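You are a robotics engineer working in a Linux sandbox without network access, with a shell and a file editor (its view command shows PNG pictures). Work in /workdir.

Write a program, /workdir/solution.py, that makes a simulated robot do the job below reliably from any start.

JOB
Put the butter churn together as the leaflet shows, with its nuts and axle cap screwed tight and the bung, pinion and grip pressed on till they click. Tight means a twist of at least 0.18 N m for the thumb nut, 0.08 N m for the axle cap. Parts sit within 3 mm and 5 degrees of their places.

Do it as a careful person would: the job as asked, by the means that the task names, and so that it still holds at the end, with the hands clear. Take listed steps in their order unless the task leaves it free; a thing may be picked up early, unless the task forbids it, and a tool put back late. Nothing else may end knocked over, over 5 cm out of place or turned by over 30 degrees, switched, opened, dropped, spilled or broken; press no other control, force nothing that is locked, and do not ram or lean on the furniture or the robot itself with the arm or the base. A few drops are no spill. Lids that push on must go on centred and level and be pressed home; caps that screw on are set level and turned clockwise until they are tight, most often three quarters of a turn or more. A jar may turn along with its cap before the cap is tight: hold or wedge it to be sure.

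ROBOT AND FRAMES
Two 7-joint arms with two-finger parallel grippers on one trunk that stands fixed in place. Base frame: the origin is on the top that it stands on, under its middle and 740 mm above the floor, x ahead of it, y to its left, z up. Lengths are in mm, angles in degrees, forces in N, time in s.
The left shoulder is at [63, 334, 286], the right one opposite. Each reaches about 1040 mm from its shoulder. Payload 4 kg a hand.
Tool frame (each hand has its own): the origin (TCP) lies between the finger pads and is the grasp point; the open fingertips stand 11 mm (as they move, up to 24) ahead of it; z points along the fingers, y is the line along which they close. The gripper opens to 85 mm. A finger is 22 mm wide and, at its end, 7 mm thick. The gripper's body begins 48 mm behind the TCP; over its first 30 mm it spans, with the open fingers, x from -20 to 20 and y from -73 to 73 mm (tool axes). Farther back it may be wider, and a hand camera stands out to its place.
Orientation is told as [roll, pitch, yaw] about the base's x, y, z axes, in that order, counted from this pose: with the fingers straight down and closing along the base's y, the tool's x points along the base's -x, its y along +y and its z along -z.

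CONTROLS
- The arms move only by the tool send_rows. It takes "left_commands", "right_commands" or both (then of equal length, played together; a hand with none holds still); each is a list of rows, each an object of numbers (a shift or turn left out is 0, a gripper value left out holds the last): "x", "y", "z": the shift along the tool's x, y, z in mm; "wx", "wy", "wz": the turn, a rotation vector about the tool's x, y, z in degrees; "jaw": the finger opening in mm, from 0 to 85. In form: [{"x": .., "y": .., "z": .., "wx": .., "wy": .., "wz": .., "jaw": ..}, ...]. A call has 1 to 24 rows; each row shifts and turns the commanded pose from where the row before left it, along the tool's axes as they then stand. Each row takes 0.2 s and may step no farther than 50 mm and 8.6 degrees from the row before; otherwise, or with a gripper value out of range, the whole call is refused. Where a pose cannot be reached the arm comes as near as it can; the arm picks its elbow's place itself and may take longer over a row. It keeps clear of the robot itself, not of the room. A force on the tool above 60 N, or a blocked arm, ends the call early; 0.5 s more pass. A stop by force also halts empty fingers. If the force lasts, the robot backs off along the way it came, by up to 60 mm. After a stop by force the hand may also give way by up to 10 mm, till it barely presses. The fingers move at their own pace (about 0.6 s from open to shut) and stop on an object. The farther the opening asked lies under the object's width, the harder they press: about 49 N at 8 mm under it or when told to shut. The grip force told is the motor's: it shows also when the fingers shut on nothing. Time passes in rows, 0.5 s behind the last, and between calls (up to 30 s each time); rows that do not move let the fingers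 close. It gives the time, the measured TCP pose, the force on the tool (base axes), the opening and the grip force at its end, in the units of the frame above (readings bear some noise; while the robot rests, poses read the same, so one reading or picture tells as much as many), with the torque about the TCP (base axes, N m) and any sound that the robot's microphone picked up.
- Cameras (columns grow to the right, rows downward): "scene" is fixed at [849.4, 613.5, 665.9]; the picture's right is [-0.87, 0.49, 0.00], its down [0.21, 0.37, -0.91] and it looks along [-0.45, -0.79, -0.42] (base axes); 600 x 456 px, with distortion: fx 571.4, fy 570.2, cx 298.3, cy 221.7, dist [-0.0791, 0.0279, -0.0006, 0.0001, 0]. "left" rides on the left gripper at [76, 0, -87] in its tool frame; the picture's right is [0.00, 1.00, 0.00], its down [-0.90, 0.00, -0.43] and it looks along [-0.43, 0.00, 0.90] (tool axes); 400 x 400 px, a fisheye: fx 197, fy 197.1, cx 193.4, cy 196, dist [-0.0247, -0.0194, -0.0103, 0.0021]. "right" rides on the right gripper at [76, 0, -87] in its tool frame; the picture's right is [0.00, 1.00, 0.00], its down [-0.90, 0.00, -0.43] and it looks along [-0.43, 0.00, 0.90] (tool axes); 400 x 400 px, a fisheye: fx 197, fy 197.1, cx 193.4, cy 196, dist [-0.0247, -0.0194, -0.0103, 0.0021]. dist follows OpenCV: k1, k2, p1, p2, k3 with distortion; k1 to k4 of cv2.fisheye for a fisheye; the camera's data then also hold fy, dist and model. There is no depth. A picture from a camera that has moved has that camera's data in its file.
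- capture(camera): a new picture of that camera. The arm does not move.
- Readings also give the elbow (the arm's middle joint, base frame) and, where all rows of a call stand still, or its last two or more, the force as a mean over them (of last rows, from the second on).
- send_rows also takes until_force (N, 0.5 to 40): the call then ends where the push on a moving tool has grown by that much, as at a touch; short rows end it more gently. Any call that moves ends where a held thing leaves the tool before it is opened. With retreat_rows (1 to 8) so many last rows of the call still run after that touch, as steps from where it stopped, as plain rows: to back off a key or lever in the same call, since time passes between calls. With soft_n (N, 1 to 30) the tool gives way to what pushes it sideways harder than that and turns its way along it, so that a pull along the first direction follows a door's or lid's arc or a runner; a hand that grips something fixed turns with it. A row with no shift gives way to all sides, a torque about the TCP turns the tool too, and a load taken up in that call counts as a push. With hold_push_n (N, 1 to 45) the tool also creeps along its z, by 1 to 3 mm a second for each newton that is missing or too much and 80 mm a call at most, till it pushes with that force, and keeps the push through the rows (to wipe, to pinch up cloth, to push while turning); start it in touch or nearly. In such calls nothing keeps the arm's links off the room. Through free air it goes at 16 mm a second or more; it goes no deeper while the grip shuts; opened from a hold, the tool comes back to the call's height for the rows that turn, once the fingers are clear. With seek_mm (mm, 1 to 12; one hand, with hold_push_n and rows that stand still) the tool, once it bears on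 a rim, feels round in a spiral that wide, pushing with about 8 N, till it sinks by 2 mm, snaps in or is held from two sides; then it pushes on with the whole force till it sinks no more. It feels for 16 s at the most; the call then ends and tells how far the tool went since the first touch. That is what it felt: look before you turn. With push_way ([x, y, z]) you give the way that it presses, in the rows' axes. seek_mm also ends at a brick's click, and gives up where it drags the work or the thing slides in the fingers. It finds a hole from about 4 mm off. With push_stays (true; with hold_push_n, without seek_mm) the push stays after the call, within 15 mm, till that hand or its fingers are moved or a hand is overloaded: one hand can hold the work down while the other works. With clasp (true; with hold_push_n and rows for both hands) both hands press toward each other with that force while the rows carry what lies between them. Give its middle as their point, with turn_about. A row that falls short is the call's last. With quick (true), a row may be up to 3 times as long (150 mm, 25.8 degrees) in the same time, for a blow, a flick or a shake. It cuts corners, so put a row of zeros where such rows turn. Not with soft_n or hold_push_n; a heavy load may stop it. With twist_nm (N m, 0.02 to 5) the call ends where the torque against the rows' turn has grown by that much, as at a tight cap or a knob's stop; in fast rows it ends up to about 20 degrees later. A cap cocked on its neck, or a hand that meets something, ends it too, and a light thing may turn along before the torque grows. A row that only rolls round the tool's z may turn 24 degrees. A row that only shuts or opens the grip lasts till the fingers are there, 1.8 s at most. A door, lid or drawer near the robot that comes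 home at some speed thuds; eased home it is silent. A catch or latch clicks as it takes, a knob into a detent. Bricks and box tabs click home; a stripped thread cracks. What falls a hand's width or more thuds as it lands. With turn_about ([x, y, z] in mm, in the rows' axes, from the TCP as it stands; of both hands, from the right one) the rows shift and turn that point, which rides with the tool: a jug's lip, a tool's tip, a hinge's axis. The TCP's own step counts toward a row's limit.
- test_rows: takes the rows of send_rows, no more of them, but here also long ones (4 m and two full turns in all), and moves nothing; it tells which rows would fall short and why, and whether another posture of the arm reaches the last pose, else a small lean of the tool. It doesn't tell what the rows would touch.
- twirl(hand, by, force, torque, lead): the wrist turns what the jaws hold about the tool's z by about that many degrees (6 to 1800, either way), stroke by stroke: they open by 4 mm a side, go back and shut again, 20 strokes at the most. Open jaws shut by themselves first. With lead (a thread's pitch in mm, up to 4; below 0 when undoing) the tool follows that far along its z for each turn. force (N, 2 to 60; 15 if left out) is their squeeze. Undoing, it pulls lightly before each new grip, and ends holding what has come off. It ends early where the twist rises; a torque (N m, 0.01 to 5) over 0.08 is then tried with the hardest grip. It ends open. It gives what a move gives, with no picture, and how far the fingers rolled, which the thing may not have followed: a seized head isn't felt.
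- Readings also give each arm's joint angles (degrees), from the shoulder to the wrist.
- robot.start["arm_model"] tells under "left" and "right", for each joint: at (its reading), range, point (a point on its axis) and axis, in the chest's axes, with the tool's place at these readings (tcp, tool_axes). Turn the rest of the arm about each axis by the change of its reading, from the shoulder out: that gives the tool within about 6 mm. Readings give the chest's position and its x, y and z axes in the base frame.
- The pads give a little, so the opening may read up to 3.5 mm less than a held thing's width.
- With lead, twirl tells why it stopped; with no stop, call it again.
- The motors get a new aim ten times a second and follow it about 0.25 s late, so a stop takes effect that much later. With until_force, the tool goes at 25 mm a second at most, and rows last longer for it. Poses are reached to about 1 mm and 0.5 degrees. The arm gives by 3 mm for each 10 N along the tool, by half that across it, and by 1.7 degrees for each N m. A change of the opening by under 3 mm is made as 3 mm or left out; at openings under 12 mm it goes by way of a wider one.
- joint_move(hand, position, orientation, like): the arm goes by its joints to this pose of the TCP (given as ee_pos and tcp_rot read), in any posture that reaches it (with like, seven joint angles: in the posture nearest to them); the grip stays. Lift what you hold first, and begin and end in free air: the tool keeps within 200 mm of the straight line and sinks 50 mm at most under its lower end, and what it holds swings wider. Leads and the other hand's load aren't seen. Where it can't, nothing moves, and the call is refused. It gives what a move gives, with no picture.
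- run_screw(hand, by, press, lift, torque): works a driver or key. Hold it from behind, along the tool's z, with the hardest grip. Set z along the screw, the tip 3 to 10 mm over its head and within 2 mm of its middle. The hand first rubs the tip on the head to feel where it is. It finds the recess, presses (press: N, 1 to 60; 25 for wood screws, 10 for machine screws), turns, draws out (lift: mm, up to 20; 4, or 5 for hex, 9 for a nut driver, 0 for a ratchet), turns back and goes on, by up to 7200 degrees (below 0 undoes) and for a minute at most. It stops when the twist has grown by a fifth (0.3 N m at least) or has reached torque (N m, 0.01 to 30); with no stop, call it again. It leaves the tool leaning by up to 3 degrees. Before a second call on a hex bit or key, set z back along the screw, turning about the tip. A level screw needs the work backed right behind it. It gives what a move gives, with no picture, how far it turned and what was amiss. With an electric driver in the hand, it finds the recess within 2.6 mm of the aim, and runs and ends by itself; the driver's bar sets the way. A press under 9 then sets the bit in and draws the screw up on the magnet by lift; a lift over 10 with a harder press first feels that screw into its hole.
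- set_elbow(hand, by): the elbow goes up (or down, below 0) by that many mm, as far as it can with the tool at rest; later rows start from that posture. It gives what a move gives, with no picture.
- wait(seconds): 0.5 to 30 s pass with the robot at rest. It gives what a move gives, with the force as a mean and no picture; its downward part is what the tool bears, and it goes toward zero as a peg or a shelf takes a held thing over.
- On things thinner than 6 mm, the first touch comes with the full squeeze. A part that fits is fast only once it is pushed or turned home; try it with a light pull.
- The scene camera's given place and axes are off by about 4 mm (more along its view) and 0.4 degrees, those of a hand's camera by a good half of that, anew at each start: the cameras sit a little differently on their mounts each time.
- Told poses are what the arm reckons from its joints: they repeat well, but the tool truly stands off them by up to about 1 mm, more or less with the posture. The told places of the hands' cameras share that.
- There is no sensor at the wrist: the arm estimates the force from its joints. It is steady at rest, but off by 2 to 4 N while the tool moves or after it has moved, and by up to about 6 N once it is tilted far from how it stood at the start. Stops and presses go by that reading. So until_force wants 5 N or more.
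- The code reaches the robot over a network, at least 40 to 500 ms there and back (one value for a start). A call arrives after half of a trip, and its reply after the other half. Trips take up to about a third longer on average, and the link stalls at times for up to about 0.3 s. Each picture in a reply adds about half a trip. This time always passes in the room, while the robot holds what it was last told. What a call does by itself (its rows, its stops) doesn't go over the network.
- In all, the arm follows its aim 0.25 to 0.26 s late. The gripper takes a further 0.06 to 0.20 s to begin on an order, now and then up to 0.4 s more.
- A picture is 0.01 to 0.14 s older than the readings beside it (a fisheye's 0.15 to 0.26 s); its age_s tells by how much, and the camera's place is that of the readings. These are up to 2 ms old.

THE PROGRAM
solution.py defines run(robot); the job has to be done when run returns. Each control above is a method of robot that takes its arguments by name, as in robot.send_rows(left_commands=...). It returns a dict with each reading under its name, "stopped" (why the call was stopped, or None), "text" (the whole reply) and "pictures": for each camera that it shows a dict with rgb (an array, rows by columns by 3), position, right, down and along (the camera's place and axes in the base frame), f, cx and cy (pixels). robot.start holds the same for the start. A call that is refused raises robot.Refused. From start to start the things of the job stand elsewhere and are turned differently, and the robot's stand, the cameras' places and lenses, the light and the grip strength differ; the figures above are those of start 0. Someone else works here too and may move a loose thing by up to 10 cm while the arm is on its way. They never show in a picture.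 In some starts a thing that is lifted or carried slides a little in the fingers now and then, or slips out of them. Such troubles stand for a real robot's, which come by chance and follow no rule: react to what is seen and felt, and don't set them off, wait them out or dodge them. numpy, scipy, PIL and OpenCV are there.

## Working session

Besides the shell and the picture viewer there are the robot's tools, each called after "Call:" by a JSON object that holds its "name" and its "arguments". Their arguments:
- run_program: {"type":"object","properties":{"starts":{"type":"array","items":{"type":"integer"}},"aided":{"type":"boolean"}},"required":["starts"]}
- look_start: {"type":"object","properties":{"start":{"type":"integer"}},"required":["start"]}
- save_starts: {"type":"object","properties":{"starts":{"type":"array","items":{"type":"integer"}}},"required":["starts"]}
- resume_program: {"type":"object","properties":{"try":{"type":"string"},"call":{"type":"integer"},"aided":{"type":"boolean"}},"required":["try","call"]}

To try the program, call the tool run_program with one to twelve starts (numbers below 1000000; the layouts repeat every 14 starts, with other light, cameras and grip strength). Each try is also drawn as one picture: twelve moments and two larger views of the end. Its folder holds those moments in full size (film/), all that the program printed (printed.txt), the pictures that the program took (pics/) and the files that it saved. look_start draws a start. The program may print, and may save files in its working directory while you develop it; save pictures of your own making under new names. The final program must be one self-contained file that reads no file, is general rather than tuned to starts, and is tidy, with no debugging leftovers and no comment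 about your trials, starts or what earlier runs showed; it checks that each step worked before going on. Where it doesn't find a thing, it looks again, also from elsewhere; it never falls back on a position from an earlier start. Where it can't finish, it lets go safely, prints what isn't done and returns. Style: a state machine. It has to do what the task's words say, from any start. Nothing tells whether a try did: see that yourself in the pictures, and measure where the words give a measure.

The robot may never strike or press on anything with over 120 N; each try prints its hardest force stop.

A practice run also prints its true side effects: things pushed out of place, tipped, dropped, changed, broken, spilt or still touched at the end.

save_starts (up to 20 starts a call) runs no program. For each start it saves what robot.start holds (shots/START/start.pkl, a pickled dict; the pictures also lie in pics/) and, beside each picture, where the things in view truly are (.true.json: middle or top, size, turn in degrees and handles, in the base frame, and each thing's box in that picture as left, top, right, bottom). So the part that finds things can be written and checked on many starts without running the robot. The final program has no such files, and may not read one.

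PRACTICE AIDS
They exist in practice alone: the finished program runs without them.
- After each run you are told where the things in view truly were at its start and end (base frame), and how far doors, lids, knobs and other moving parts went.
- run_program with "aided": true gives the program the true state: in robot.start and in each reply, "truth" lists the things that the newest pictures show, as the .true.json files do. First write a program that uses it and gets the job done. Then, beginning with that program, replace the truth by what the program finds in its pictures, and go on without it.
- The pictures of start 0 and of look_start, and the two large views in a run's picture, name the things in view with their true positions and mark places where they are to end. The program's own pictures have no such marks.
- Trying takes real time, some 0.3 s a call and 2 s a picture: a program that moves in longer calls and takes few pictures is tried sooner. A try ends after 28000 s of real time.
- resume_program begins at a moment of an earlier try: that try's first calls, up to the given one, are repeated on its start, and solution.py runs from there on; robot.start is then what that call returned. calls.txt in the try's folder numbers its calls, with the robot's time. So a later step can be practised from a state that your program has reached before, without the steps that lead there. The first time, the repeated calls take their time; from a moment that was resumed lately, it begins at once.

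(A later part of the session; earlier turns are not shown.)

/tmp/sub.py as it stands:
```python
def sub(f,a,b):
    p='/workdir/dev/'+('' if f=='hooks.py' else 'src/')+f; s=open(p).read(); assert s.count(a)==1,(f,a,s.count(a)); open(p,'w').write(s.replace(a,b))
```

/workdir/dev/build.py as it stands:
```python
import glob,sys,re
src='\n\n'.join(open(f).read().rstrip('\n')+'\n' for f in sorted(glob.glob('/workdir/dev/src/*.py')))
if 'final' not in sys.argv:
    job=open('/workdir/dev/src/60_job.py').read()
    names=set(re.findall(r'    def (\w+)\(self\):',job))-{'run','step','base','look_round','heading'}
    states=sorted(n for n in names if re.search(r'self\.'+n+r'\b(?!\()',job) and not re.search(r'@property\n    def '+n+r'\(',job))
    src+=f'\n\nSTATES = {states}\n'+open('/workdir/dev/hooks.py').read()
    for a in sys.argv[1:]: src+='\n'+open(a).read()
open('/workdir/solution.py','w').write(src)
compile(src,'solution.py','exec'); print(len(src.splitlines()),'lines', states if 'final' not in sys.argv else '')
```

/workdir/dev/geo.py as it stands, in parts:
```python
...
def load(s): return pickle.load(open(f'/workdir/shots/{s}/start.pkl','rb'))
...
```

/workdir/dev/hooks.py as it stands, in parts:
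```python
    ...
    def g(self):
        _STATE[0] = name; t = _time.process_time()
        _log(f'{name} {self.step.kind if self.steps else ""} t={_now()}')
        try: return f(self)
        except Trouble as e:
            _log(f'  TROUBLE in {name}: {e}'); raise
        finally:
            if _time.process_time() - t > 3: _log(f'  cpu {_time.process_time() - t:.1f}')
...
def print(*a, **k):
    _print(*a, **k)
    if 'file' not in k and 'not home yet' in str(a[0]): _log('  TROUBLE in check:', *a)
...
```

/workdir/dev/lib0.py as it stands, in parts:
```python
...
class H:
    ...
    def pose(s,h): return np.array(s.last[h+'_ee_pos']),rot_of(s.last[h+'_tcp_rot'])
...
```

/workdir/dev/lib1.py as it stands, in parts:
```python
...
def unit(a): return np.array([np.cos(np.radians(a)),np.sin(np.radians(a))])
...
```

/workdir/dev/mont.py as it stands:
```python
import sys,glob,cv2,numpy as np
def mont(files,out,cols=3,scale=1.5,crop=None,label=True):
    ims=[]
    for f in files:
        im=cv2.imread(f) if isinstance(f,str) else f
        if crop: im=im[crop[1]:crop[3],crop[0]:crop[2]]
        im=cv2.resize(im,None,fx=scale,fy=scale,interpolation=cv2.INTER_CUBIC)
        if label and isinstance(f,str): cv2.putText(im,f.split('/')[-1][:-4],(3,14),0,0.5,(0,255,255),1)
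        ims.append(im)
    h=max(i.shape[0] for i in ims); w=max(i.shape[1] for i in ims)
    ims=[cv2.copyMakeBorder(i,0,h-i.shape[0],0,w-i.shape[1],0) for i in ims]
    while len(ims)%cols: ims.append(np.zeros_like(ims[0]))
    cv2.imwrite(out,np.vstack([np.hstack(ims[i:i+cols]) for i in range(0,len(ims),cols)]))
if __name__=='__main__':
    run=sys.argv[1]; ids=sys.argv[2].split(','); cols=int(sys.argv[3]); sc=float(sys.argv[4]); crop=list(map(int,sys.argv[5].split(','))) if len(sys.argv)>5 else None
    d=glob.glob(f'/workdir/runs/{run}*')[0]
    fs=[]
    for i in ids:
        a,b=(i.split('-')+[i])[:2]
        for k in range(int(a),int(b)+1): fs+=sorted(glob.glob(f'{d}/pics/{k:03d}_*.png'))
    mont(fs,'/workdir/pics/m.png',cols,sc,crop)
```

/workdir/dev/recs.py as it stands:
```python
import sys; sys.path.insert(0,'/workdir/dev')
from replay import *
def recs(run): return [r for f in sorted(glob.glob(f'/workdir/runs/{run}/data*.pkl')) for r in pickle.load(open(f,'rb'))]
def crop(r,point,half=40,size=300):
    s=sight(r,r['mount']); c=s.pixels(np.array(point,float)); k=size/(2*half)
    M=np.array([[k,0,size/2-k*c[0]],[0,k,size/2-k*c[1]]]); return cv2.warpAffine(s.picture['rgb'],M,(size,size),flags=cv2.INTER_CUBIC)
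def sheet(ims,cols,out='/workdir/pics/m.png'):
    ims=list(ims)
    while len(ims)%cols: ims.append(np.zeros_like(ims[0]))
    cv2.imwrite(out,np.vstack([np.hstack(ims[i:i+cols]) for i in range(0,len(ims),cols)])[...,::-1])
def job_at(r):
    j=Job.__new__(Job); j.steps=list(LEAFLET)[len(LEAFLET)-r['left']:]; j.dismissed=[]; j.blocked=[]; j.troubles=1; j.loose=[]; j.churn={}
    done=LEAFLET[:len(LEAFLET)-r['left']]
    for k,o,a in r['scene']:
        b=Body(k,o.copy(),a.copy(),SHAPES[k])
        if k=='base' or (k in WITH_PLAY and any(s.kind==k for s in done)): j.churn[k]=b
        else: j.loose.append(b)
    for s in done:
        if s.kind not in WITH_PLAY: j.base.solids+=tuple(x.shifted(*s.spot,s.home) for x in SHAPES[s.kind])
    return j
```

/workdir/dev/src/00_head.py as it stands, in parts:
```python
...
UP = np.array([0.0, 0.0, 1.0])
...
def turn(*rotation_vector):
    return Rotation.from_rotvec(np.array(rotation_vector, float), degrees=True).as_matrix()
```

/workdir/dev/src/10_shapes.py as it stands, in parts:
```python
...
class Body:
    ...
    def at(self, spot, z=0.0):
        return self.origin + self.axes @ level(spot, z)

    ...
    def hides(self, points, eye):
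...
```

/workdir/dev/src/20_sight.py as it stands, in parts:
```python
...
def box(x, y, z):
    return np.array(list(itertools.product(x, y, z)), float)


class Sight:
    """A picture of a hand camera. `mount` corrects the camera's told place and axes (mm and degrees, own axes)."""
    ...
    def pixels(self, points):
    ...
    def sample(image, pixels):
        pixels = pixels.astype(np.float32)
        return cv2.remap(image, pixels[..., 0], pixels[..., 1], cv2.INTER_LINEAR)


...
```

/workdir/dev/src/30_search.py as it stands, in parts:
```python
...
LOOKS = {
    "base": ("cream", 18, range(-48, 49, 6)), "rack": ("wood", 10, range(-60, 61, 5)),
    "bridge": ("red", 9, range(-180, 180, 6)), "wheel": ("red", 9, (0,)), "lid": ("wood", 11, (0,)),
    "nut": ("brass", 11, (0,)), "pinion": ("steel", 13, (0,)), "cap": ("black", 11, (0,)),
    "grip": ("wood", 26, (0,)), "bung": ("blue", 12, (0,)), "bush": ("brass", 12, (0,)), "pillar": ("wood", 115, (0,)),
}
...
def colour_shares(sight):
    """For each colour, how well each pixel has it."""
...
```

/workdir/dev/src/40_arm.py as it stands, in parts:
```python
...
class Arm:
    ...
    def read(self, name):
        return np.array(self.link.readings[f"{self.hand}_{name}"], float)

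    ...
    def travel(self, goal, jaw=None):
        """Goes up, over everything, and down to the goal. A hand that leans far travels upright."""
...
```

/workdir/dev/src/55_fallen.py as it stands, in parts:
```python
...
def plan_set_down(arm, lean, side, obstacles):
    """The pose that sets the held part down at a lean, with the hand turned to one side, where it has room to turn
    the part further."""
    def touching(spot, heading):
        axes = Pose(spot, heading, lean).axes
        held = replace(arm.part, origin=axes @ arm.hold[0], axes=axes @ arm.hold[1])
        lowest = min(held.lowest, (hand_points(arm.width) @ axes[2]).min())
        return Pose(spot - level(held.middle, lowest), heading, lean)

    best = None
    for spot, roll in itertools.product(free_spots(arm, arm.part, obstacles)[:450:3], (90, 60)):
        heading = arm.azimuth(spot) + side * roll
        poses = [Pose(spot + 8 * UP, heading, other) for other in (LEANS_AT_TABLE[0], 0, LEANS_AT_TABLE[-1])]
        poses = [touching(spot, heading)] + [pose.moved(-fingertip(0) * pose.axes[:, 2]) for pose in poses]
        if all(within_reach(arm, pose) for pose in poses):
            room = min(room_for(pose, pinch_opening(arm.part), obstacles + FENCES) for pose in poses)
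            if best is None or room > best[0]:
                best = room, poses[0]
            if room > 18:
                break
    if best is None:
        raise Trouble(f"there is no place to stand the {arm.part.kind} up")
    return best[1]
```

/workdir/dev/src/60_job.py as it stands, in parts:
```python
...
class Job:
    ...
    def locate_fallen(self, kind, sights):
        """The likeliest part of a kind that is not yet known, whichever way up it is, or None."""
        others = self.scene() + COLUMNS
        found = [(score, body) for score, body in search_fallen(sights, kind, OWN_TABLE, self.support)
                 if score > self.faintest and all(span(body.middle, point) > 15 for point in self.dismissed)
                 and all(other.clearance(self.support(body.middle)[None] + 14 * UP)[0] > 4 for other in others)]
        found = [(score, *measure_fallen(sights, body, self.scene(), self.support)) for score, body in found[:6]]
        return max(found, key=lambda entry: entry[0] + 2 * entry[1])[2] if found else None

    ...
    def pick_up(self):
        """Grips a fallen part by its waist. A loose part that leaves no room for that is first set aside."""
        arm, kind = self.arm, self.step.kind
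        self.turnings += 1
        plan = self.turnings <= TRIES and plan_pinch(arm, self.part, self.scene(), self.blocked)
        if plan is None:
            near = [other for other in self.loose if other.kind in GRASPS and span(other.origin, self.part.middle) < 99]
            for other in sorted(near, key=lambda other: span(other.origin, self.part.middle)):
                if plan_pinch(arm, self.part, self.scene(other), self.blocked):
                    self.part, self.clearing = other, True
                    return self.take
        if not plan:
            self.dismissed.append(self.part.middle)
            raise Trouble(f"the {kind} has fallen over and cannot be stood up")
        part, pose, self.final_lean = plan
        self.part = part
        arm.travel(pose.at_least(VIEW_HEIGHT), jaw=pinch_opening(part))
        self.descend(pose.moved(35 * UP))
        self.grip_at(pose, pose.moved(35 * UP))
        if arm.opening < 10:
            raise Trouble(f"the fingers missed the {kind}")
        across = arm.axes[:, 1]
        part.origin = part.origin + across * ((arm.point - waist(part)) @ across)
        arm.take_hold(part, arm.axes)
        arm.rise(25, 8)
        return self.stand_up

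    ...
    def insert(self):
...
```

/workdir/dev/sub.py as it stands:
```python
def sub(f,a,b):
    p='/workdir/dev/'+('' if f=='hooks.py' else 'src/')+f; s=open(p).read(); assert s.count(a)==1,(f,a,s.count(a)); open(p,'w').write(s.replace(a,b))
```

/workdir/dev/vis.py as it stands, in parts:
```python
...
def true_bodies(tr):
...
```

Call:
{"name": "resume_program", "arguments": {"try": "036_start206", "call": 1278, "aided": true}}

```text
start 206: the program ran to its end; ended at 2829 s after 143 calls; force stops 0; side effects: none; picture: runs/039_start206/film.png
truly, at the start (base frame, mm): churn base middle [231.0, -388.0, 96.0], turned 95.0 degrees; churn jar middle [76.0, -202.0, 48.0], turned 72.0 degrees; paddle dasher middle [69.0, -536.0, 85.0], turned 153.0 degrees; churn lid middle [313.0, -96.0, 13.0], turned 85.0 degrees; pillar middle [103.0, -689.0, 70.0], turned 108.0 degrees; pillar middle [87.0, -639.0, 70.0], turned 108.0 degrees; pillar middle [71.0, -590.0, 70.0], turned 108.0 degrees; gear bridge middle [273.0, -640.0, 10.0], turned 84.0 degrees; bearing bush middle [135.0, -651.0, 20.0], turned 108.0 degrees; gear wheel middle [295.0, -230.0, 12.0], turned 90.0 degrees; filler bung middle [119.0, -601.0, 20.0], turned 108.0 degrees; thumb nut middle [422.0, -443.0, 7.0], turned 120.0 degrees; thumb nut middle [358.0, -489.0, 7.0], turned 91.0 degrees; pinion middle [378.0, -361.0, 12.0], turned 65.0 degrees; axle cap middle [402.0, -284.0, 10.0], turned 113.0 degrees; crank grip middle [383.0, -233.0, 20.0], turned 74.0 degrees
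truly, at the end (base frame, mm): churn base middle [235.0, -387.0, 96.0], turned 95.0 degrees; churn jar middle [246.0, -386.0, 68.0], turned 156.0 degrees; paddle dasher middle [246.0, -387.0, 101.0], turned -101.0 degrees; churn lid middle [246.0, -386.0, 122.0], turned 96.0 degrees; pillar middle [286.0, -445.0, 80.0], turned 160.0 degrees; pillar middle [276.0, -321.0, 80.0], turned -174.0 degrees; pillar middle [180.0, -392.0, 80.0], turned -161.0 degrees; gear bridge middle [231.0, -387.0, 149.0], turned 95.0 degrees; bearing bush middle [246.0, -386.0, 149.0], turned 104.0 degrees; gear wheel middle [180.0, -393.0, 171.0], turned 95.0 degrees; filler bung middle [275.0, -383.0, 131.0], turned -23.0 degrees; thumb nut middle [276.0, -322.0, 157.0], turned 121.0 degrees; thumb nut middle [287.0, -445.0, 157.0], turned -157.0 degrees; pinion middle [246.0, -387.0, 171.0], turned 91.0 degrees; axle cap middle [180.0, -392.0, 188.0], turned 143.0 degrees; crank grip middle [178.0, -359.0, 187.0], turned 4.0 degrees
```

```bash
cd /workdir; dev/S 038_start211 | grep -v "^ look\|TRUTH" | sed -n '/^next_step/,$p' | cut -c1-190 | grep -v "^ cpu" | awk '!/^ fallen/ || c++<60' | head -70; echo; grep -o "q\[.*\]" runs/039_start206/log.txt | awk 'NR%12==1' | tr '\n' ' '
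```

```text
next_step bung t=358.7
find bung t=358.7
 fit 0.78/599 moved [-0.1 -0. 0.] rack [66.4 -626.2 0.] y-14.4
 search_fallen ['0.87@42,-697', '0.82@42,-695', '0.14@0,-17', '0.11@0,-17', '0.01@360,-665', '0.01@430,-433']
 TROUBLE in find: the bung is not to be seen
recover bung t=385.8
find bung t=387.2
 fit 0.74/657 moved [0.1 -0.2 0.] rack [66.5 -626.4 0.] y-14.4
 search_fallen ['0.85@42,-697', '0.80@42,-693', '0.01@410,-607', '0.01@292,-287', '0.01@330,-663', '0.01@354,-663']
 TROUBLE in find: the bung is not to be seen
recover bung t=408.7
find bung t=410.1
 fit 0.74/610 moved [0. 0.3 0.] rack [66.5 -626.1 0.] y-14.5
 search_fallen ['0.86@40,-695', '0.80@40,-695', '0.04@0,-17', '0.02@0,-17', '0.01@424,-721', '0.01@248,-257']
 TROUBLE in find: the bung is not to be seen
recover bung t=432.0
find bung t=433.3
 fit 0.77/630 moved [0.3 -0.2 0.] rack [66.7 -626.3 0.] y-14.6
 search_fallen ['0.84@44,-695', '0.78@42,-695', '0.05@0,-17', '0.01@0,-17', '0.01@148,-383', '0.01@428,-435']
 fallen 0.63 bung mid [46.8 -690.1 20.8] tilt 90 yaw -43
inspect bung t=455.3
 search_fallen ['0.64@49,-688', '0.59@47,-688', '-0.02@27,-710']
 fallen 0.57 bung mid [49.8 -690.1 20.8] tilt 90 yaw -176
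pick_up bung t=476.9
take bung t=476.9
 fit 0.49/77 moved [3.6 1.9 0.] pillar [35.5 -697.9 10.] y0.0 ERR [2.5 2.1 -0.]
 fit 0.54/136 moved [-0.2 -1.6 0.] pillar [33.1 -695.7 10.] y0.0 ERR [0.1 4.3 -0.]
 fit 0.61/208 moved [-0.3 -0.7 1.2] pillar [31.5 -700.1 10.2] y0.0 ERR [-1.5 -0.1 0.2]
 fit 0.61/210 moved [-0.1 -0.7 0.] pillar [31.5 -700. 10.] y0.0 ERR [-1.5 -0. -0.]
 fit 0.46/212 moved [0.2 -1.8 0.] pillar [33.3 -697.5 10.] y0.0 ERR [0.3 2.5 -0.]
set_aside bung t=497.4
next_step bung t=507.0
find bung t=507.0
 fit 0.76/1003 moved [-0.2 0.1 0.] rack [66.5 -626.2 0.] y-14.5
 search_fallen ['0.85@44,-693', '0.79@44,-691', '0.03@0,-17', '0.01@414,-675', '0.01@428,-435', '0.01@404,-621']
 fallen 0.65 bung mid [45.3 -692.7 19.6] tilt 62 yaw 40
 fallen 0.59 bung mid [47.3 -689.2 20.8] tilt 90 yaw -44
inspect bung t=538.1
 search_fallen ['0.93@49,-689', '0.87@49,-689', '-0.00@25,-713', '-0.01@25,-713', '-0.03@63,-713']
 fallen 0.66 bung mid [48.2 -690.6 19.] tilt 0 yaw 0 ERR [0.2 -1.6 -2.] true tilt 90
next_step bung t=564.8
choose bung t=564.8
take bung t=564.8
 search bung ['0.93@48,-691']
 fit 0.57/31 moved [-0. 0.4 0.] bung [48.2 -690.9 10.5] y0.0 ERR [0.2 -1.9 0.5] TILT 90
 search bung ['0.90@50,-693']
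 fit 0.47/75 moved [0.1 -0.1 0.] bung [51.3 -692.5 10.5] y0.0 ERR [3.3 -3.5 0.5] TILT 90
 fit 0.48/105 moved [-0. 0.2 -1.1] bung [49.4 -691.7 8.4] y0.0 ERR [1.4 -2.7 -1.6] TILT 90
 fit 0.44/107 moved [0.9 0. 0.] bung [50.6 -692.4 10.5] y0.0 ERR [2.6 -3.4 0.5] TILT 90
 fit 0.44/107 moved [-0.1 0.1 0.] bung [50.6 -692.4 10.5] y0.0 ERR [2.6 -3.4 0.5] TILT 90
 TROUBLE in take: the fingers read 0.0 mm on the bung
recover bung t=588.2
find bung t=592.3
 fit 0.80/1072 moved [0.4 0.2 0.] rack [67.9 -620. 0.] y-15.1
 search_fallen ['0.81@50,-681', '0.77@50,-679', '0.06@0,-17', '0.04@0,-17', '0.01@288,-289', '0.01@428,-435']
 fallen 0.61 bung mid [50.5 -678.9 20.8] tilt 90 yaw -40
 fallen 0.61 bung mid [50.5 -678.9 20.8] tilt 90 yaw -40
inspect bung t=622.7
 search_fallen ['0.95@52,-679', '0.89@52,-679', '-0.03@30,-699']
 fallen 0.65 bung mid [51.3 -680.3 19.] tilt 0 yaw 0 ERR [0.3 -1.3 -1.] true tilt 90
next_step bung t=647.8
choose bung t=647.8
finish bung t=647.8
END 654.8 left 1

q[-24, -40, 5, -9] q[-30, -16, -3, 61] q[-38, -23, -6, 8] q[-14, -34, 31, -30] q[-32, -34, -9, -50] q[51, 10, 74, -175] q[1, 0, 0, 0] q[1, -1, 0, 0] q[1, -1, 1, -1] q[-10, 2, 1, -33] q[-16, 46, -4, 8] 
```

```bash
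cd /workdir; python3 - <<'EOF'
import re,glob,numpy as np
for f in sorted(glob.glob('/workdir/runs/0[23][0-9]_*/log.txt')):
    L=open(f).read()
    for m in re.finditer(r'\n(pick_up|stand_up) (\w+) t=[\d.]+\n((?:      \..*\n)+)(.*)',L):
        rows=re.findall(r'\[\s*(-?[\d.]+)\s+(-?[\d.]+)\s+(-?[\d.]+)\s*\] h(-?[\d.]+) l(-?[\d.]+)',m.group(3))
        x,y,z,h,l=map(float,min(rows,key=lambda r:float(r[2]))); az=np.degrees(np.arctan2(y+330,x-60))
        if l<-15: print(f[14:26],m.group(1)[:5],m.group(2),f'r{np.hypot(x-60,y+330):.0f} roll {h-az:.0f} lean {l:.0f}','reach!'*('out of reach' in m.group(3)),m.group(4)[2:50] if 'TROUBLE' in m.group(4) else '')
EOF
```

```text
027_start0/l pick_ grip r299 roll 103 lean -55  
036_start206 pick_ bung r282 roll -70 lean -55  
036_start206 stand grip r356 roll 92 lean -47 reach! TROUBLE in stand_up: the right hand does not get
036_start206 stand grip r357 roll 92 lean -47 reach! TROUBLE in stand_up: the right hand does not get
036_start206 stand grip r367 roll 92 lean -47 reach! TROUBLE in stand_up: the right hand does not get
036_start206 stand grip r367 roll 92 lean -47 reach! TROUBLE in stand_up: the right hand does not get
036_start206 stand grip r367 roll 92 lean -47 reach! TROUBLE in stand_up: the right hand does not get
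```

```bash
cd /workdir; cat > /tmp/e.py <<'EOF'
import sys; sys.path.insert(0,'/workdir/dev')
from sub import sub
sub('55_fallen.py','(90, 60)):','(110, 85)):')
sub('60_job.py','[None] + 14 * UP)[0] > 4 for','[None] + 14 * UP)[0] > 1 for')
sub('60_job.py','''        self.part = part
        arm.travel(pose.at_least''','''        self.part = part
        self.blocked.append(pose)
        arm.travel(pose.at_least''')
EOF
python3 /tmp/e.py; ls shots | tr '\n' ' '; ls shots/$(ls shots | head -1) shots/$(ls shots | head -1)/pics
```

```text
0 1 10 11 12 13 2 3 4 5 6 7 8 9 shots/0:
pics
start.pkl

shots/0/pics:
000_left.json
000_left.png
000_left.true.json
000_right.json
000_right.png
000_right.true.json
000_scene.json
000_scene.png
000_scene.true.json
```

Call:
{"name": "save_starts", "arguments": {"starts": [1000,1001,1002,1003,1004,1005,1006,1007,1008,1009,1010,1011,1012,1013,1014,1015,1016,1017,1018,1019]}}

```text
shots/1000: start.pkl, pics/000_scene.true.json, pics/000_right.true.json, pics/000_left.true.json
shots/1001: start.pkl, pics/000_scene.true.json, pics/000_right.true.json, pics/000_left.true.json
shots/1002: start.pkl, pics/000_scene.true.json, pics/000_right.true.json, pics/000_left.true.json
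shots/1003: start.pkl, pics/000_scene.true.json, pics/000_right.true.json, pics/000_left.true.json
shots/1004: start.pkl, pics/000_scene.true.json, pics/000_right.true.json, pics/000_left.true.json
shots/1005: start.pkl, pics/000_scene.true.json, pics/000_right.true.json, pics/000_left.true.json
shots/1006: start.pkl, pics/000_scene.true.json, pics/000_right.true.json, pics/000_left.true.json
shots/1007: start.pkl, pics/000_scene.true.json, pics/000_right.true.json, pics/000_left.true.json
shots/1008: start.pkl, pics/000_scene.true.json, pics/000_right.true.json, pics/000_left.true.json
shots/1009: start.pkl, pics/000_scene.true.json, pics/000_right.true.json, pics/000_left.true.json
shots/1010: start.pkl, pics/000_scene.true.json, pics/000_right.true.json, pics/000_left.true.json
shots/1011: start.pkl, pics/000_scene.true.json, pics/000_right.true.json, pics/000_left.true.json
shots/1012: start.pkl, pics/000_scene.true.json, pics/000_right.true.json, pics/000_left.true.json
shots/1013: start.pkl, pics/000_scene.true.json, pics/000_right.true.json, pics/000_left.true.json
shots/1014: start.pkl, pics/000_scene.true.json, pics/000_right.true.json, pics/000_left.true.json
shots/1015: start.pkl, pics/000_scene.true.json, pics/000_right.true.json, pics/000_left.true.json
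shots/1016: start.pkl, pics/000_scene.true.json, pics/000_right.true.json, pics/000_left.true.json
shots/1017: start.pkl, pics/000_scene.true.json, pics/000_right.true.json, pics/000_left.true.json
shots/1018: start.pkl, pics/000_scene.true.json, pics/000_right.true.json, pics/000_left.true.json
shots/1019: start.pkl, pics/000_scene.true.json, pics/000_right.true.json, pics/000_left.true.json
```

Call:
{"name": "save_starts", "arguments": {"starts": [1020,1021,1022,1023,1024,1025,1026,1027,1028,1029,1030,1031,1032,1033,1034,1035,1036,1037,1038,1039]}}

```text
shots/1020: start.pkl, pics/000_scene.true.json, pics/000_right.true.json, pics/000_left.true.json
shots/1021: start.pkl, pics/000_scene.true.json, pics/000_right.true.json, pics/000_left.true.json
shots/1022: start.pkl, pics/000_scene.true.json, pics/000_right.true.json, pics/000_left.true.json
shots/1023: start.pkl, pics/000_scene.true.json, pics/000_right.true.json, pics/000_left.true.json
shots/1024: start.pkl, pics/000_scene.true.json, pics/000_right.true.json, pics/000_left.true.json
shots/1025: start.pkl, pics/000_scene.true.json, pics/000_right.true.json, pics/000_left.true.json
shots/1026: start.pkl, pics/000_scene.true.json, pics/000_right.true.json, pics/000_left.true.json
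shots/1027: start.pkl, pics/000_scene.true.json, pics/000_right.true.json, pics/000_left.true.json
shots/1028: start.pkl, pics/000_scene.true.json, pics/000_right.true.json, pics/000_left.true.json
shots/1029: start.pkl, pics/000_scene.true.json, pics/000_right.true.json, pics/000_left.true.json
shots/1030: start.pkl, pics/000_scene.true.json, pics/000_right.true.json, pics/000_left.true.json
shots/1031: start.pkl, pics/000_scene.true.json, pics/000_right.true.json, pics/000_left.true.json
shots/1032: start.pkl, pics/000_scene.true.json, pics/000_right.true.json, pics/000_left.true.json
shots/1033: start.pkl, pics/000_scene.true.json, pics/000_right.true.json, pics/000_left.true.json
shots/1034: start.pkl, pics/000_scene.true.json, pics/000_right.true.json, pics/000_left.true.json
shots/1035: start.pkl, pics/000_scene.true.json, pics/000_right.true.json, pics/000_left.true.json
shots/1036: start.pkl, pics/000_scene.true.json, pics/000_right.true.json, pics/000_left.true.json
shots/1037: start.pkl, pics/000_scene.true.json, pics/000_right.true.json, pics/000_left.true.json
shots/1038: start.pkl, pics/000_scene.true.json, pics/000_right.true.json, pics/000_left.true.json
shots/1039: start.pkl, pics/000_scene.true.json, pics/000_right.true.json, pics/000_left.true.json
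```

Call:
{"name": "save_starts", "arguments": {"starts": [1040,1041,1042,1043,1044,1045,1046,1047,1048,1049,1050,1051,1052,1053,1054,1055,1056,1057,1058,1059]}}

```text
shots/1040: start.pkl, pics/000_scene.true.json, pics/000_right.true.json, pics/000_left.true.json
shots/1041: start.pkl, pics/000_scene.true.json, pics/000_right.true.json, pics/000_left.true.json
shots/1042: start.pkl, pics/000_scene.true.json, pics/000_right.true.json, pics/000_left.true.json
shots/1043: start.pkl, pics/000_scene.true.json, pics/000_right.true.json, pics/000_left.true.json
shots/1044: start.pkl, pics/000_scene.true.json, pics/000_right.true.json, pics/000_left.true.json
shots/1045: start.pkl, pics/000_scene.true.json, pics/000_right.true.json, pics/000_left.true.json
shots/1046: start.pkl, pics/000_scene.true.json, pics/000_right.true.json, pics/000_left.true.json
shots/1047: start.pkl, pics/000_scene.true.json, pics/000_right.true.json, pics/000_left.true.json
shots/1048: start.pkl, pics/000_scene.true.json, pics/000_right.true.json, pics/000_left.true.json
shots/1049: start.pkl, pics/000_scene.true.json, pics/000_right.true.json, pics/000_left.true.json
shots/1050: start.pkl, pics/000_scene.true.json, pics/000_right.true.json, pics/000_left.true.json
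shots/1051: start.pkl, pics/000_scene.true.json, pics/000_right.true.json, pics/000_left.true.json
shots/1052: start.pkl, pics/000_scene.true.json, pics/000_right.true.json, pics/000_left.true.json
shots/1053: start.pkl, pics/000_scene.true.json, pics/000_right.true.json, pics/000_left.true.json
shots/1054: start.pkl, pics/000_scene.true.json, pics/000_right.true.json, pics/000_left.true.json
shots/1055: start.pkl, pics/000_scene.true.json, pics/000_right.true.json, pics/000_left.true.json
shots/1056: start.pkl, pics/000_scene.true.json, pics/000_right.true.json, pics/000_left.true.json
shots/1057: start.pkl, pics/000_scene.true.json, pics/000_right.true.json, pics/000_left.true.json
shots/1058: start.pkl, pics/000_scene.true.json, pics/000_right.true.json, pics/000_left.true.json
shots/1059: start.pkl, pics/000_scene.true.json, pics/000_right.true.json, pics/000_left.true.json
```

Call:
{"name": "save_starts", "arguments": {"starts": [1060,1061,1062,1063,1064,1065,1066,1067,1068,1069,1070,1071,1072,1073,1074,1075,1076,1077,1078,1079]}}

```text
shots/1060: start.pkl, pics/000_scene.true.json, pics/000_right.true.json, pics/000_left.true.json
shots/1061: start.pkl, pics/000_scene.true.json, pics/000_right.true.json, pics/000_left.true.json
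shots/1062: start.pkl, pics/000_scene.true.json, pics/000_right.true.json, pics/000_left.true.json
shots/1063: start.pkl, pics/000_scene.true.json, pics/000_right.true.json, pics/000_left.true.json
shots/1064: start.pkl, pics/000_scene.true.json, pics/000_right.true.json, pics/000_left.true.json
shots/1065: start.pkl, pics/000_scene.true.json, pics/000_right.true.json, pics/000_left.true.json
shots/1066: start.pkl, pics/000_scene.true.json, pics/000_right.true.json, pics/000_left.true.json
shots/1067: start.pkl, pics/000_scene.true.json, pics/000_right.true.json, pics/000_left.true.json
shots/1068: start.pkl, pics/000_scene.true.json, pics/000_right.true.json, pics/000_left.true.json
shots/1069: start.pkl, pics/000_scene.true.json, pics/000_right.true.json, pics/000_left.true.json
shots/1070: start.pkl, pics/000_scene.true.json, pics/000_right.true.json, pics/000_left.true.json
shots/1071: start.pkl, pics/000_scene.true.json, pics/000_right.true.json, pics/000_left.true.json
shots/1072: start.pkl, pics/000_scene.true.json, pics/000_right.true.json, pics/000_left.true.json
shots/1073: start.pkl, pics/000_scene.true.json, pics/000_right.true.json, pics/000_left.true.json
shots/1074: start.pkl, pics/000_scene.true.json, pics/000_right.true.json, pics/000_left.true.json
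shots/1075: start.pkl, pics/000_scene.true.json, pics/000_right.true.json, pics/000_left.true.json
shots/1076: start.pkl, pics/000_scene.true.json, pics/000_right.true.json, pics/000_left.true.json
shots/1077: start.pkl, pics/000_scene.true.json, pics/000_right.true.json, pics/000_left.true.json
shots/1078: start.pkl, pics/000_scene.true.json, pics/000_right.true.json, pics/000_left.true.json
shots/1079: start.pkl, pics/000_scene.true.json, pics/000_right.true.json, pics/000_left.true.json
```

```bash
cd /workdir; python3 - <<'EOF'
import pickle,json
s=pickle.load(open('shots/1000/start.pkl','rb')); print(list(s.keys())); print(list(s['pictures']['right'].keys()))
t=json.load(open('shots/1000/pics/000_right.true.json')); print(str(t)[:700])
EOF
cat dev/data.py | head -30; grep -n "110, 85" dev/src/55_fallen.py
```

```text
['stopped', 'text', 'time', 'left_ee_pos', 'left_tcp_rot', 'left_ft_force', 'left_wrist_torque', 'left_grip_width', 'left_grasp_force', 'left_joint angles', 'left_elbow', 'right_ee_pos', 'right_tcp_rot', 'right_ft_force', 'right_wrist_torque', 'right_grip_width', 'right_grasp_force', 'right_joint angles', 'right_elbow', 'chest position', 'chest axes', 'pictures', 'arm_model']
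['position', 'right', 'down', 'along', 'f', 'cx', 'cy', 'fy', 'dist', 'model', 'age_s', 'rgb']
{'time_s': 0.0, 'things': [{'name': 'churn base', 'centre': [203.0, -387.0, 96.0], 'size': [168.0, 152.0, 192.0], 'yaw': 94.0, 'tilt': 0, 'foot_top_z': [0.0, 192.0], 'box': [269, 173, 349, 264]}, {'name': 'churn jar', 'centre': [79.0, -207.0, 48.0], 'size': [96.0, 96.0, 95.0], 'yaw': 91.0, 'tilt': 0, 'foot_top_z': [0.0, 95.0]}, {'name': 'paddle dasher', 'centre': [112.0, -563.0, 85.0], 'size': [70.0, 70.0, 149.0], 'yaw': 136.0, 'tilt': 0, 'foot_top_z': [10.0, 159.0], 'box': [237, 158, 270, 197]}, {'name': 'churn lid', 'centre': [175.0, -83.0, 13.0], 'size': [102.0, 101.0, 25.0], 'yaw': 82.0, 'tilt': 0, 'foot_top_z': [0.0, 25.0], 'box': [359, 193, 369, 207]}, {'name': 'pillar', 'centre': [99.
import pickle,glob,numpy as np,cv2,sys
sys.path.insert(0,'/workdir/dev')
from mont import mont
def data(run,start): return pickle.load(open(glob.glob(f'/workdir/runs/{run}_start{start}/data.pkl')[0],'rb'))
def truth(d):
    o={}
    for t in d['truth']: o.setdefault(t['name'].split()[-1],[]).append(t)
    return o
def show(ims,cols=4,scale=1.0,out='/workdir/pics/m.png'): mont([np.ascontiguousarray(i[:,:,::-1]) for i in ims],out,cols,scale)
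73:    for spot, roll in itertools.product(free_spots(arm, arm.part, obstacles)[:450:3], (110, 85)):
```

```bash
cd /workdir; cat > dev/tints.py <<'EOF'
import sys; sys.path.insert(0,'/workdir/dev')
from recs import *
import collections
from multiprocessing import Pool
SPOTS={'base':[(58,y,18.2) for y in (-45,-30,30,45)]+[(x,y,18.2) for x in (10,20) for y in (-72,72)]+[(-72,y,18.2) for y in (-16,16)],
 'rack':[(32,y,9.5) for y in range(-95,100,10)],'lid':[(*(38*unit(a))[:2],11) for a in range(60,301,30)],'wheel':[(*(25*unit(a))[:2],9) for a in range(0,360,30)],
 'bridge':[(*(35*unit(a))[:2],9.5) for a in (60,180,300)],'nut':[(*(8.5*unit(a))[:2],14) for a in range(0,360,30)],'bung':[(*(4*unit(a))[:2],17) for a in range(0,360,60)],
 'cap':[(*(5*unit(a))[:2],18) for a in range(0,360,60)],'pinion':[(*(5*unit(a))[:2],20) for a in range(0,360,60)],'grip':[(*(3*unit(a))[:2],33) for a in range(0,360,60)],'bush':[(*(7*unit(a))[:2],18) for a in range(0,360,60)]}
def one(n):
    st=pickle.load(open(f'/workdir/shots/{n}/start.pkl','rb')); out=[]
    T=json.load(open(f'/workdir/shots/{n}/pics/000_scene.true.json'))['things']; B=true_bodies(T)
    for hand in ('left','right'):
        R=Rotation.from_euler('xyz',st[hand+'_tcp_rot'],degrees=True).as_matrix()@turn(0,180,0)
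        s=Sight(st['pictures'][hand],np.array(st[hand+'_ee_pos']),R,85,np.zeros(6)); sh=colour_shares(s)
        logs=np.log(cv2.GaussianBlur(s.rgb,(0,0),0.7)+6); t=np.dstack([logs[...,0]-logs[...,1],logs[...,2]-logs[...,1],logs[...,1]])
        sp=s.pixels(box(np.arange(100,450,7),np.arange(-720,0,7),(0,)))[None]; ref=np.median(s.sample(t,sp)[s.sample(s.clear,sp)>0.9],axis=0); t-=ref
        for b in B:
            if b.kind not in SPOTS: continue
            P=np.array([b.at(p[:2],p[2]) for p in SPOTS[b.kind]]); ok=s.sample(s.clear,s.pixels(P)[None])[0]>0.9
            for o in B:
                if o is not b: ok&=~o.hides(P,s.eye)
            ray=s.eye-b.origin
            if ok.sum()<max(3,len(P)//2) or ray[2]/np.linalg.norm(ray)<0.72: continue
            px=s.pixels(P[ok])[None]
            out.append((b.kind,n,hand,*np.median(s.sample(t,px)[0],0),s.sample(sh[LOOKS[b.kind][0]],px).mean(),*ref))
    return out
if __name__=='__main__':
    with Pool(2) as p: res=sum(p.map(one,[int(d) for d in os.listdir('/workdir/shots')]),[])
    pickle.dump(res,open('/tmp/tints.pkl','wb'))
    for k in SPOTS:
        r=[x for x in res if x[0]==k]
        if not r: continue
        v=np.array([x[3:] for x in r]); q=np.percentile(v,[0,5,50,95,100],axis=0)
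        print(f'{k:7}{len(r):4}','u',q[:,0],'v',q[:,1],'L',q[[0,2,4],2],'share',q[:3,3],[f'{r[i][1]}{r[i][2][0]}' for i in v[:,3].argsort()[:3]])
    print('ref',np.percentile(np.array([x[7:] for x in res]),[0,5,50,95,100],axis=0).T)
EOF
python3 dev/tints.py
```

```text
base    123 u [0.05 0.08 0.11 0.12 0.12] v [-0.05 -0.05 -0.04 -0.02 -0.  ] L [0.   0.13 0.21] share [0.53 0.69 0.89] ['1029r', '1059r', '1056r']
rack     70 u [0.29 0.31 0.33 0.36 0.37] v [-0.34 -0.33 -0.29 -0.23 -0.2 ] L [-0.51 -0.4  -0.26] share [0.55 0.61 0.74] ['1066r', '1006r', '1013r']
lid      93 u [0.03 0.1  0.21 0.25 0.25] v [-0.24 -0.23 -0.19 -0.14 -0.12] L [0.06 0.17 0.32] share [0.53 0.77 0.92] ['1059l', '1068l', '1023l']
wheel   153 u [0.93 1.01 1.13 1.19 1.24] v [-0.03 -0.01  0.01  0.03  0.05] L [-1.16 -1.04 -0.86] share [0.84 0.97 0.99] ['3r', '1020r', '1047r']
bridge   93 u [0.55 0.64 1.03 1.18 1.23] v [-0.05 -0.03  0.01  0.07  0.08] L [-1.2  -0.97 -0.46] share [0.93 0.95 1.  ] ['1000r', '8r', '1072r']
nut     219 u [0.06 0.18 0.26 0.29 0.31] v [-0.76 -0.69 -0.6  -0.38 -0.11] L [-0.67 -0.24  0.18] share [0.03 0.51 0.85] ['1042r', '1077r', '1056r']
bung     62 u [-0.32 -0.29 -0.21 -0.    0.11] v [0.2  0.39 0.54 0.6  0.61] L [-0.76 -0.59 -0.31] share [0.47 0.68 0.99] ['3r', '12r', '1016r']
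cap     165 u [0.   0.02 0.05 0.07 0.08] v [0.01 0.02 0.07 0.1  0.11] L [-1.2  -0.91 -0.52] share [0.17 0.38 0.71] ['1054r', '1055l', '13r']
pinion  164 u [0.   0.04 0.06 0.07 0.07] v [0.03 0.06 0.08 0.1  0.11] L [-0.33 -0.07  0.19] share [0.1  0.64 0.88] ['1000l', '1031r', '5l']
grip    145 u [0.01 0.14 0.23 0.26 0.27] v [-0.29 -0.26 -0.22 -0.17 -0.14] L [-0.24  0.06  0.29] share [0.68 0.88 0.92] ['1000l', '1070l', '7r']
bush     51 u [0.14 0.25 0.35 0.38 0.38] v [-0.74 -0.72 -0.64 -0.52 -0.36] L [-0.73 -0.53  0.16] share [0.39 0.73 0.96] ['1000r', '1075r', '1030r']
ref [[-0.2  -0.1  -0.04  0.01  0.06]
 [-0.21 -0.18 -0.13 -0.05  0.  ]
 [ 4.93  5.    5.2   5.37  5.56]]
```

```bash
cd /workdir; cat > /tmp/t.py <<'EOF'
import sys; sys.path.insert(0,'/workdir/dev')
from recs import *
rows=[]
for n in range(1000,1080):
    st=pickle.load(open(f'/workdir/shots/{n}/start.pkl','rb')); r=[n]
    for hand in ('right','left'):
        im=st['pictures'][hand]['rgb'].astype(np.float32); g=im.mean(2); m=np.zeros((400,400),np.uint8); cv2.circle(m,(196,196),180,1,-1); m=m>0; m[300:]=0
        gx=np.hypot(*np.gradient(g)); g2=np.hypot(*np.gradient(cv2.GaussianBlur(g,(0,0),1.5)))
        e=m&(g2>np.percentile(g2[m],97)); sharp=gx[e].mean()/g2[e].mean()
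        flat=m&(cv2.dilate(g2,np.ones((7,7)))<1.5); noise=(g-cv2.GaussianBlur(g,(0,0),2))[flat].std()/g[flat].mean()*100
        r+=[np.median(g[flat]),(im.max(2)[m]>250).mean()*100,sharp,noise]
    rows.append(r)
R=np.array(rows)
for i,name in enumerate(['bright r','clip r','sharp r','noise r','bright l','clip l','sharp l','noise l'],1):
    o=R[:,i].argsort(); print(name,'low',[(int(R[k,0]),round(R[k,i],2)) for k in o[:3]],'med',round(np.median(R[:,i]),2),'high',[(int(R[k,0]),round(R[k,i],2)) for k in o[::-1][:4]])
EOF
python3 /tmp/t.py | sed 's/np.float64//g'
```

```text
bright r low [(1026, (126.67)), (1069, (136.0)), (1017, (138.67))] med 170.5 high [(1056, (220.67)), (1067, (220.0)), (1023, (211.33)), (1070, (211.33))]
clip r low [(1000, (0.0)), (1003, (0.0)), (1013, (0.0))] med 0.05 high [(1001, (6.81)), (1056, (6.22)), (1067, (4.95)), (1029, (4.71))]
sharp r low [(1017, (1.43)), (1045, (1.48)), (1048, (1.49))] med 1.7 high [(1033, (1.95)), (1005, (1.95)), (1014, (1.93)), (1059, (1.92))]
noise r low [(1005, (0.4)), (1034, (0.41)), (1050, (0.42))] med 0.79 high [(1026, (1.49)), (1014, (1.45)), (1016, (1.34)), (1071, (1.29))]
bright l low [(1004, (136.33)), (1017, (140.0)), (1072, (145.67))] med 179.0 high [(1000, (249.67)), (1059, (213.33)), (1067, (212.33)), (1056, (211.0))]
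clip l low [(1002, (0.0)), (1004, (0.0)), (1006, (0.0))] med 0.08 high [(1000, (29.87)), (1068, (3.66)), (1065, (3.16)), (1022, (2.87))]
sharp l low [(1006, (1.45)), (1001, (1.46)), (1020, (1.47))] med 1.7 high [(1039, (1.98)), (1046, (1.94)), (1011, (1.93)), (1042, (1.92))]
noise l low [(1010, (0.34)), (1032, (0.43)), (1078, (0.44))] med 0.74 high [(1008, (1.49)), (1014, (1.45)), (1009, (1.45)), (1079, (1.38))]
```

```bash
cd /workdir; rm -rf dev/src_run040; cp -r dev/src dev/src_run040; python3 dev/build.py | cut -c1-12; df -h /workdir | tail -1
```

```text
1831 lines [
/dev/vda        252G  3.8G   78G   5% /
```

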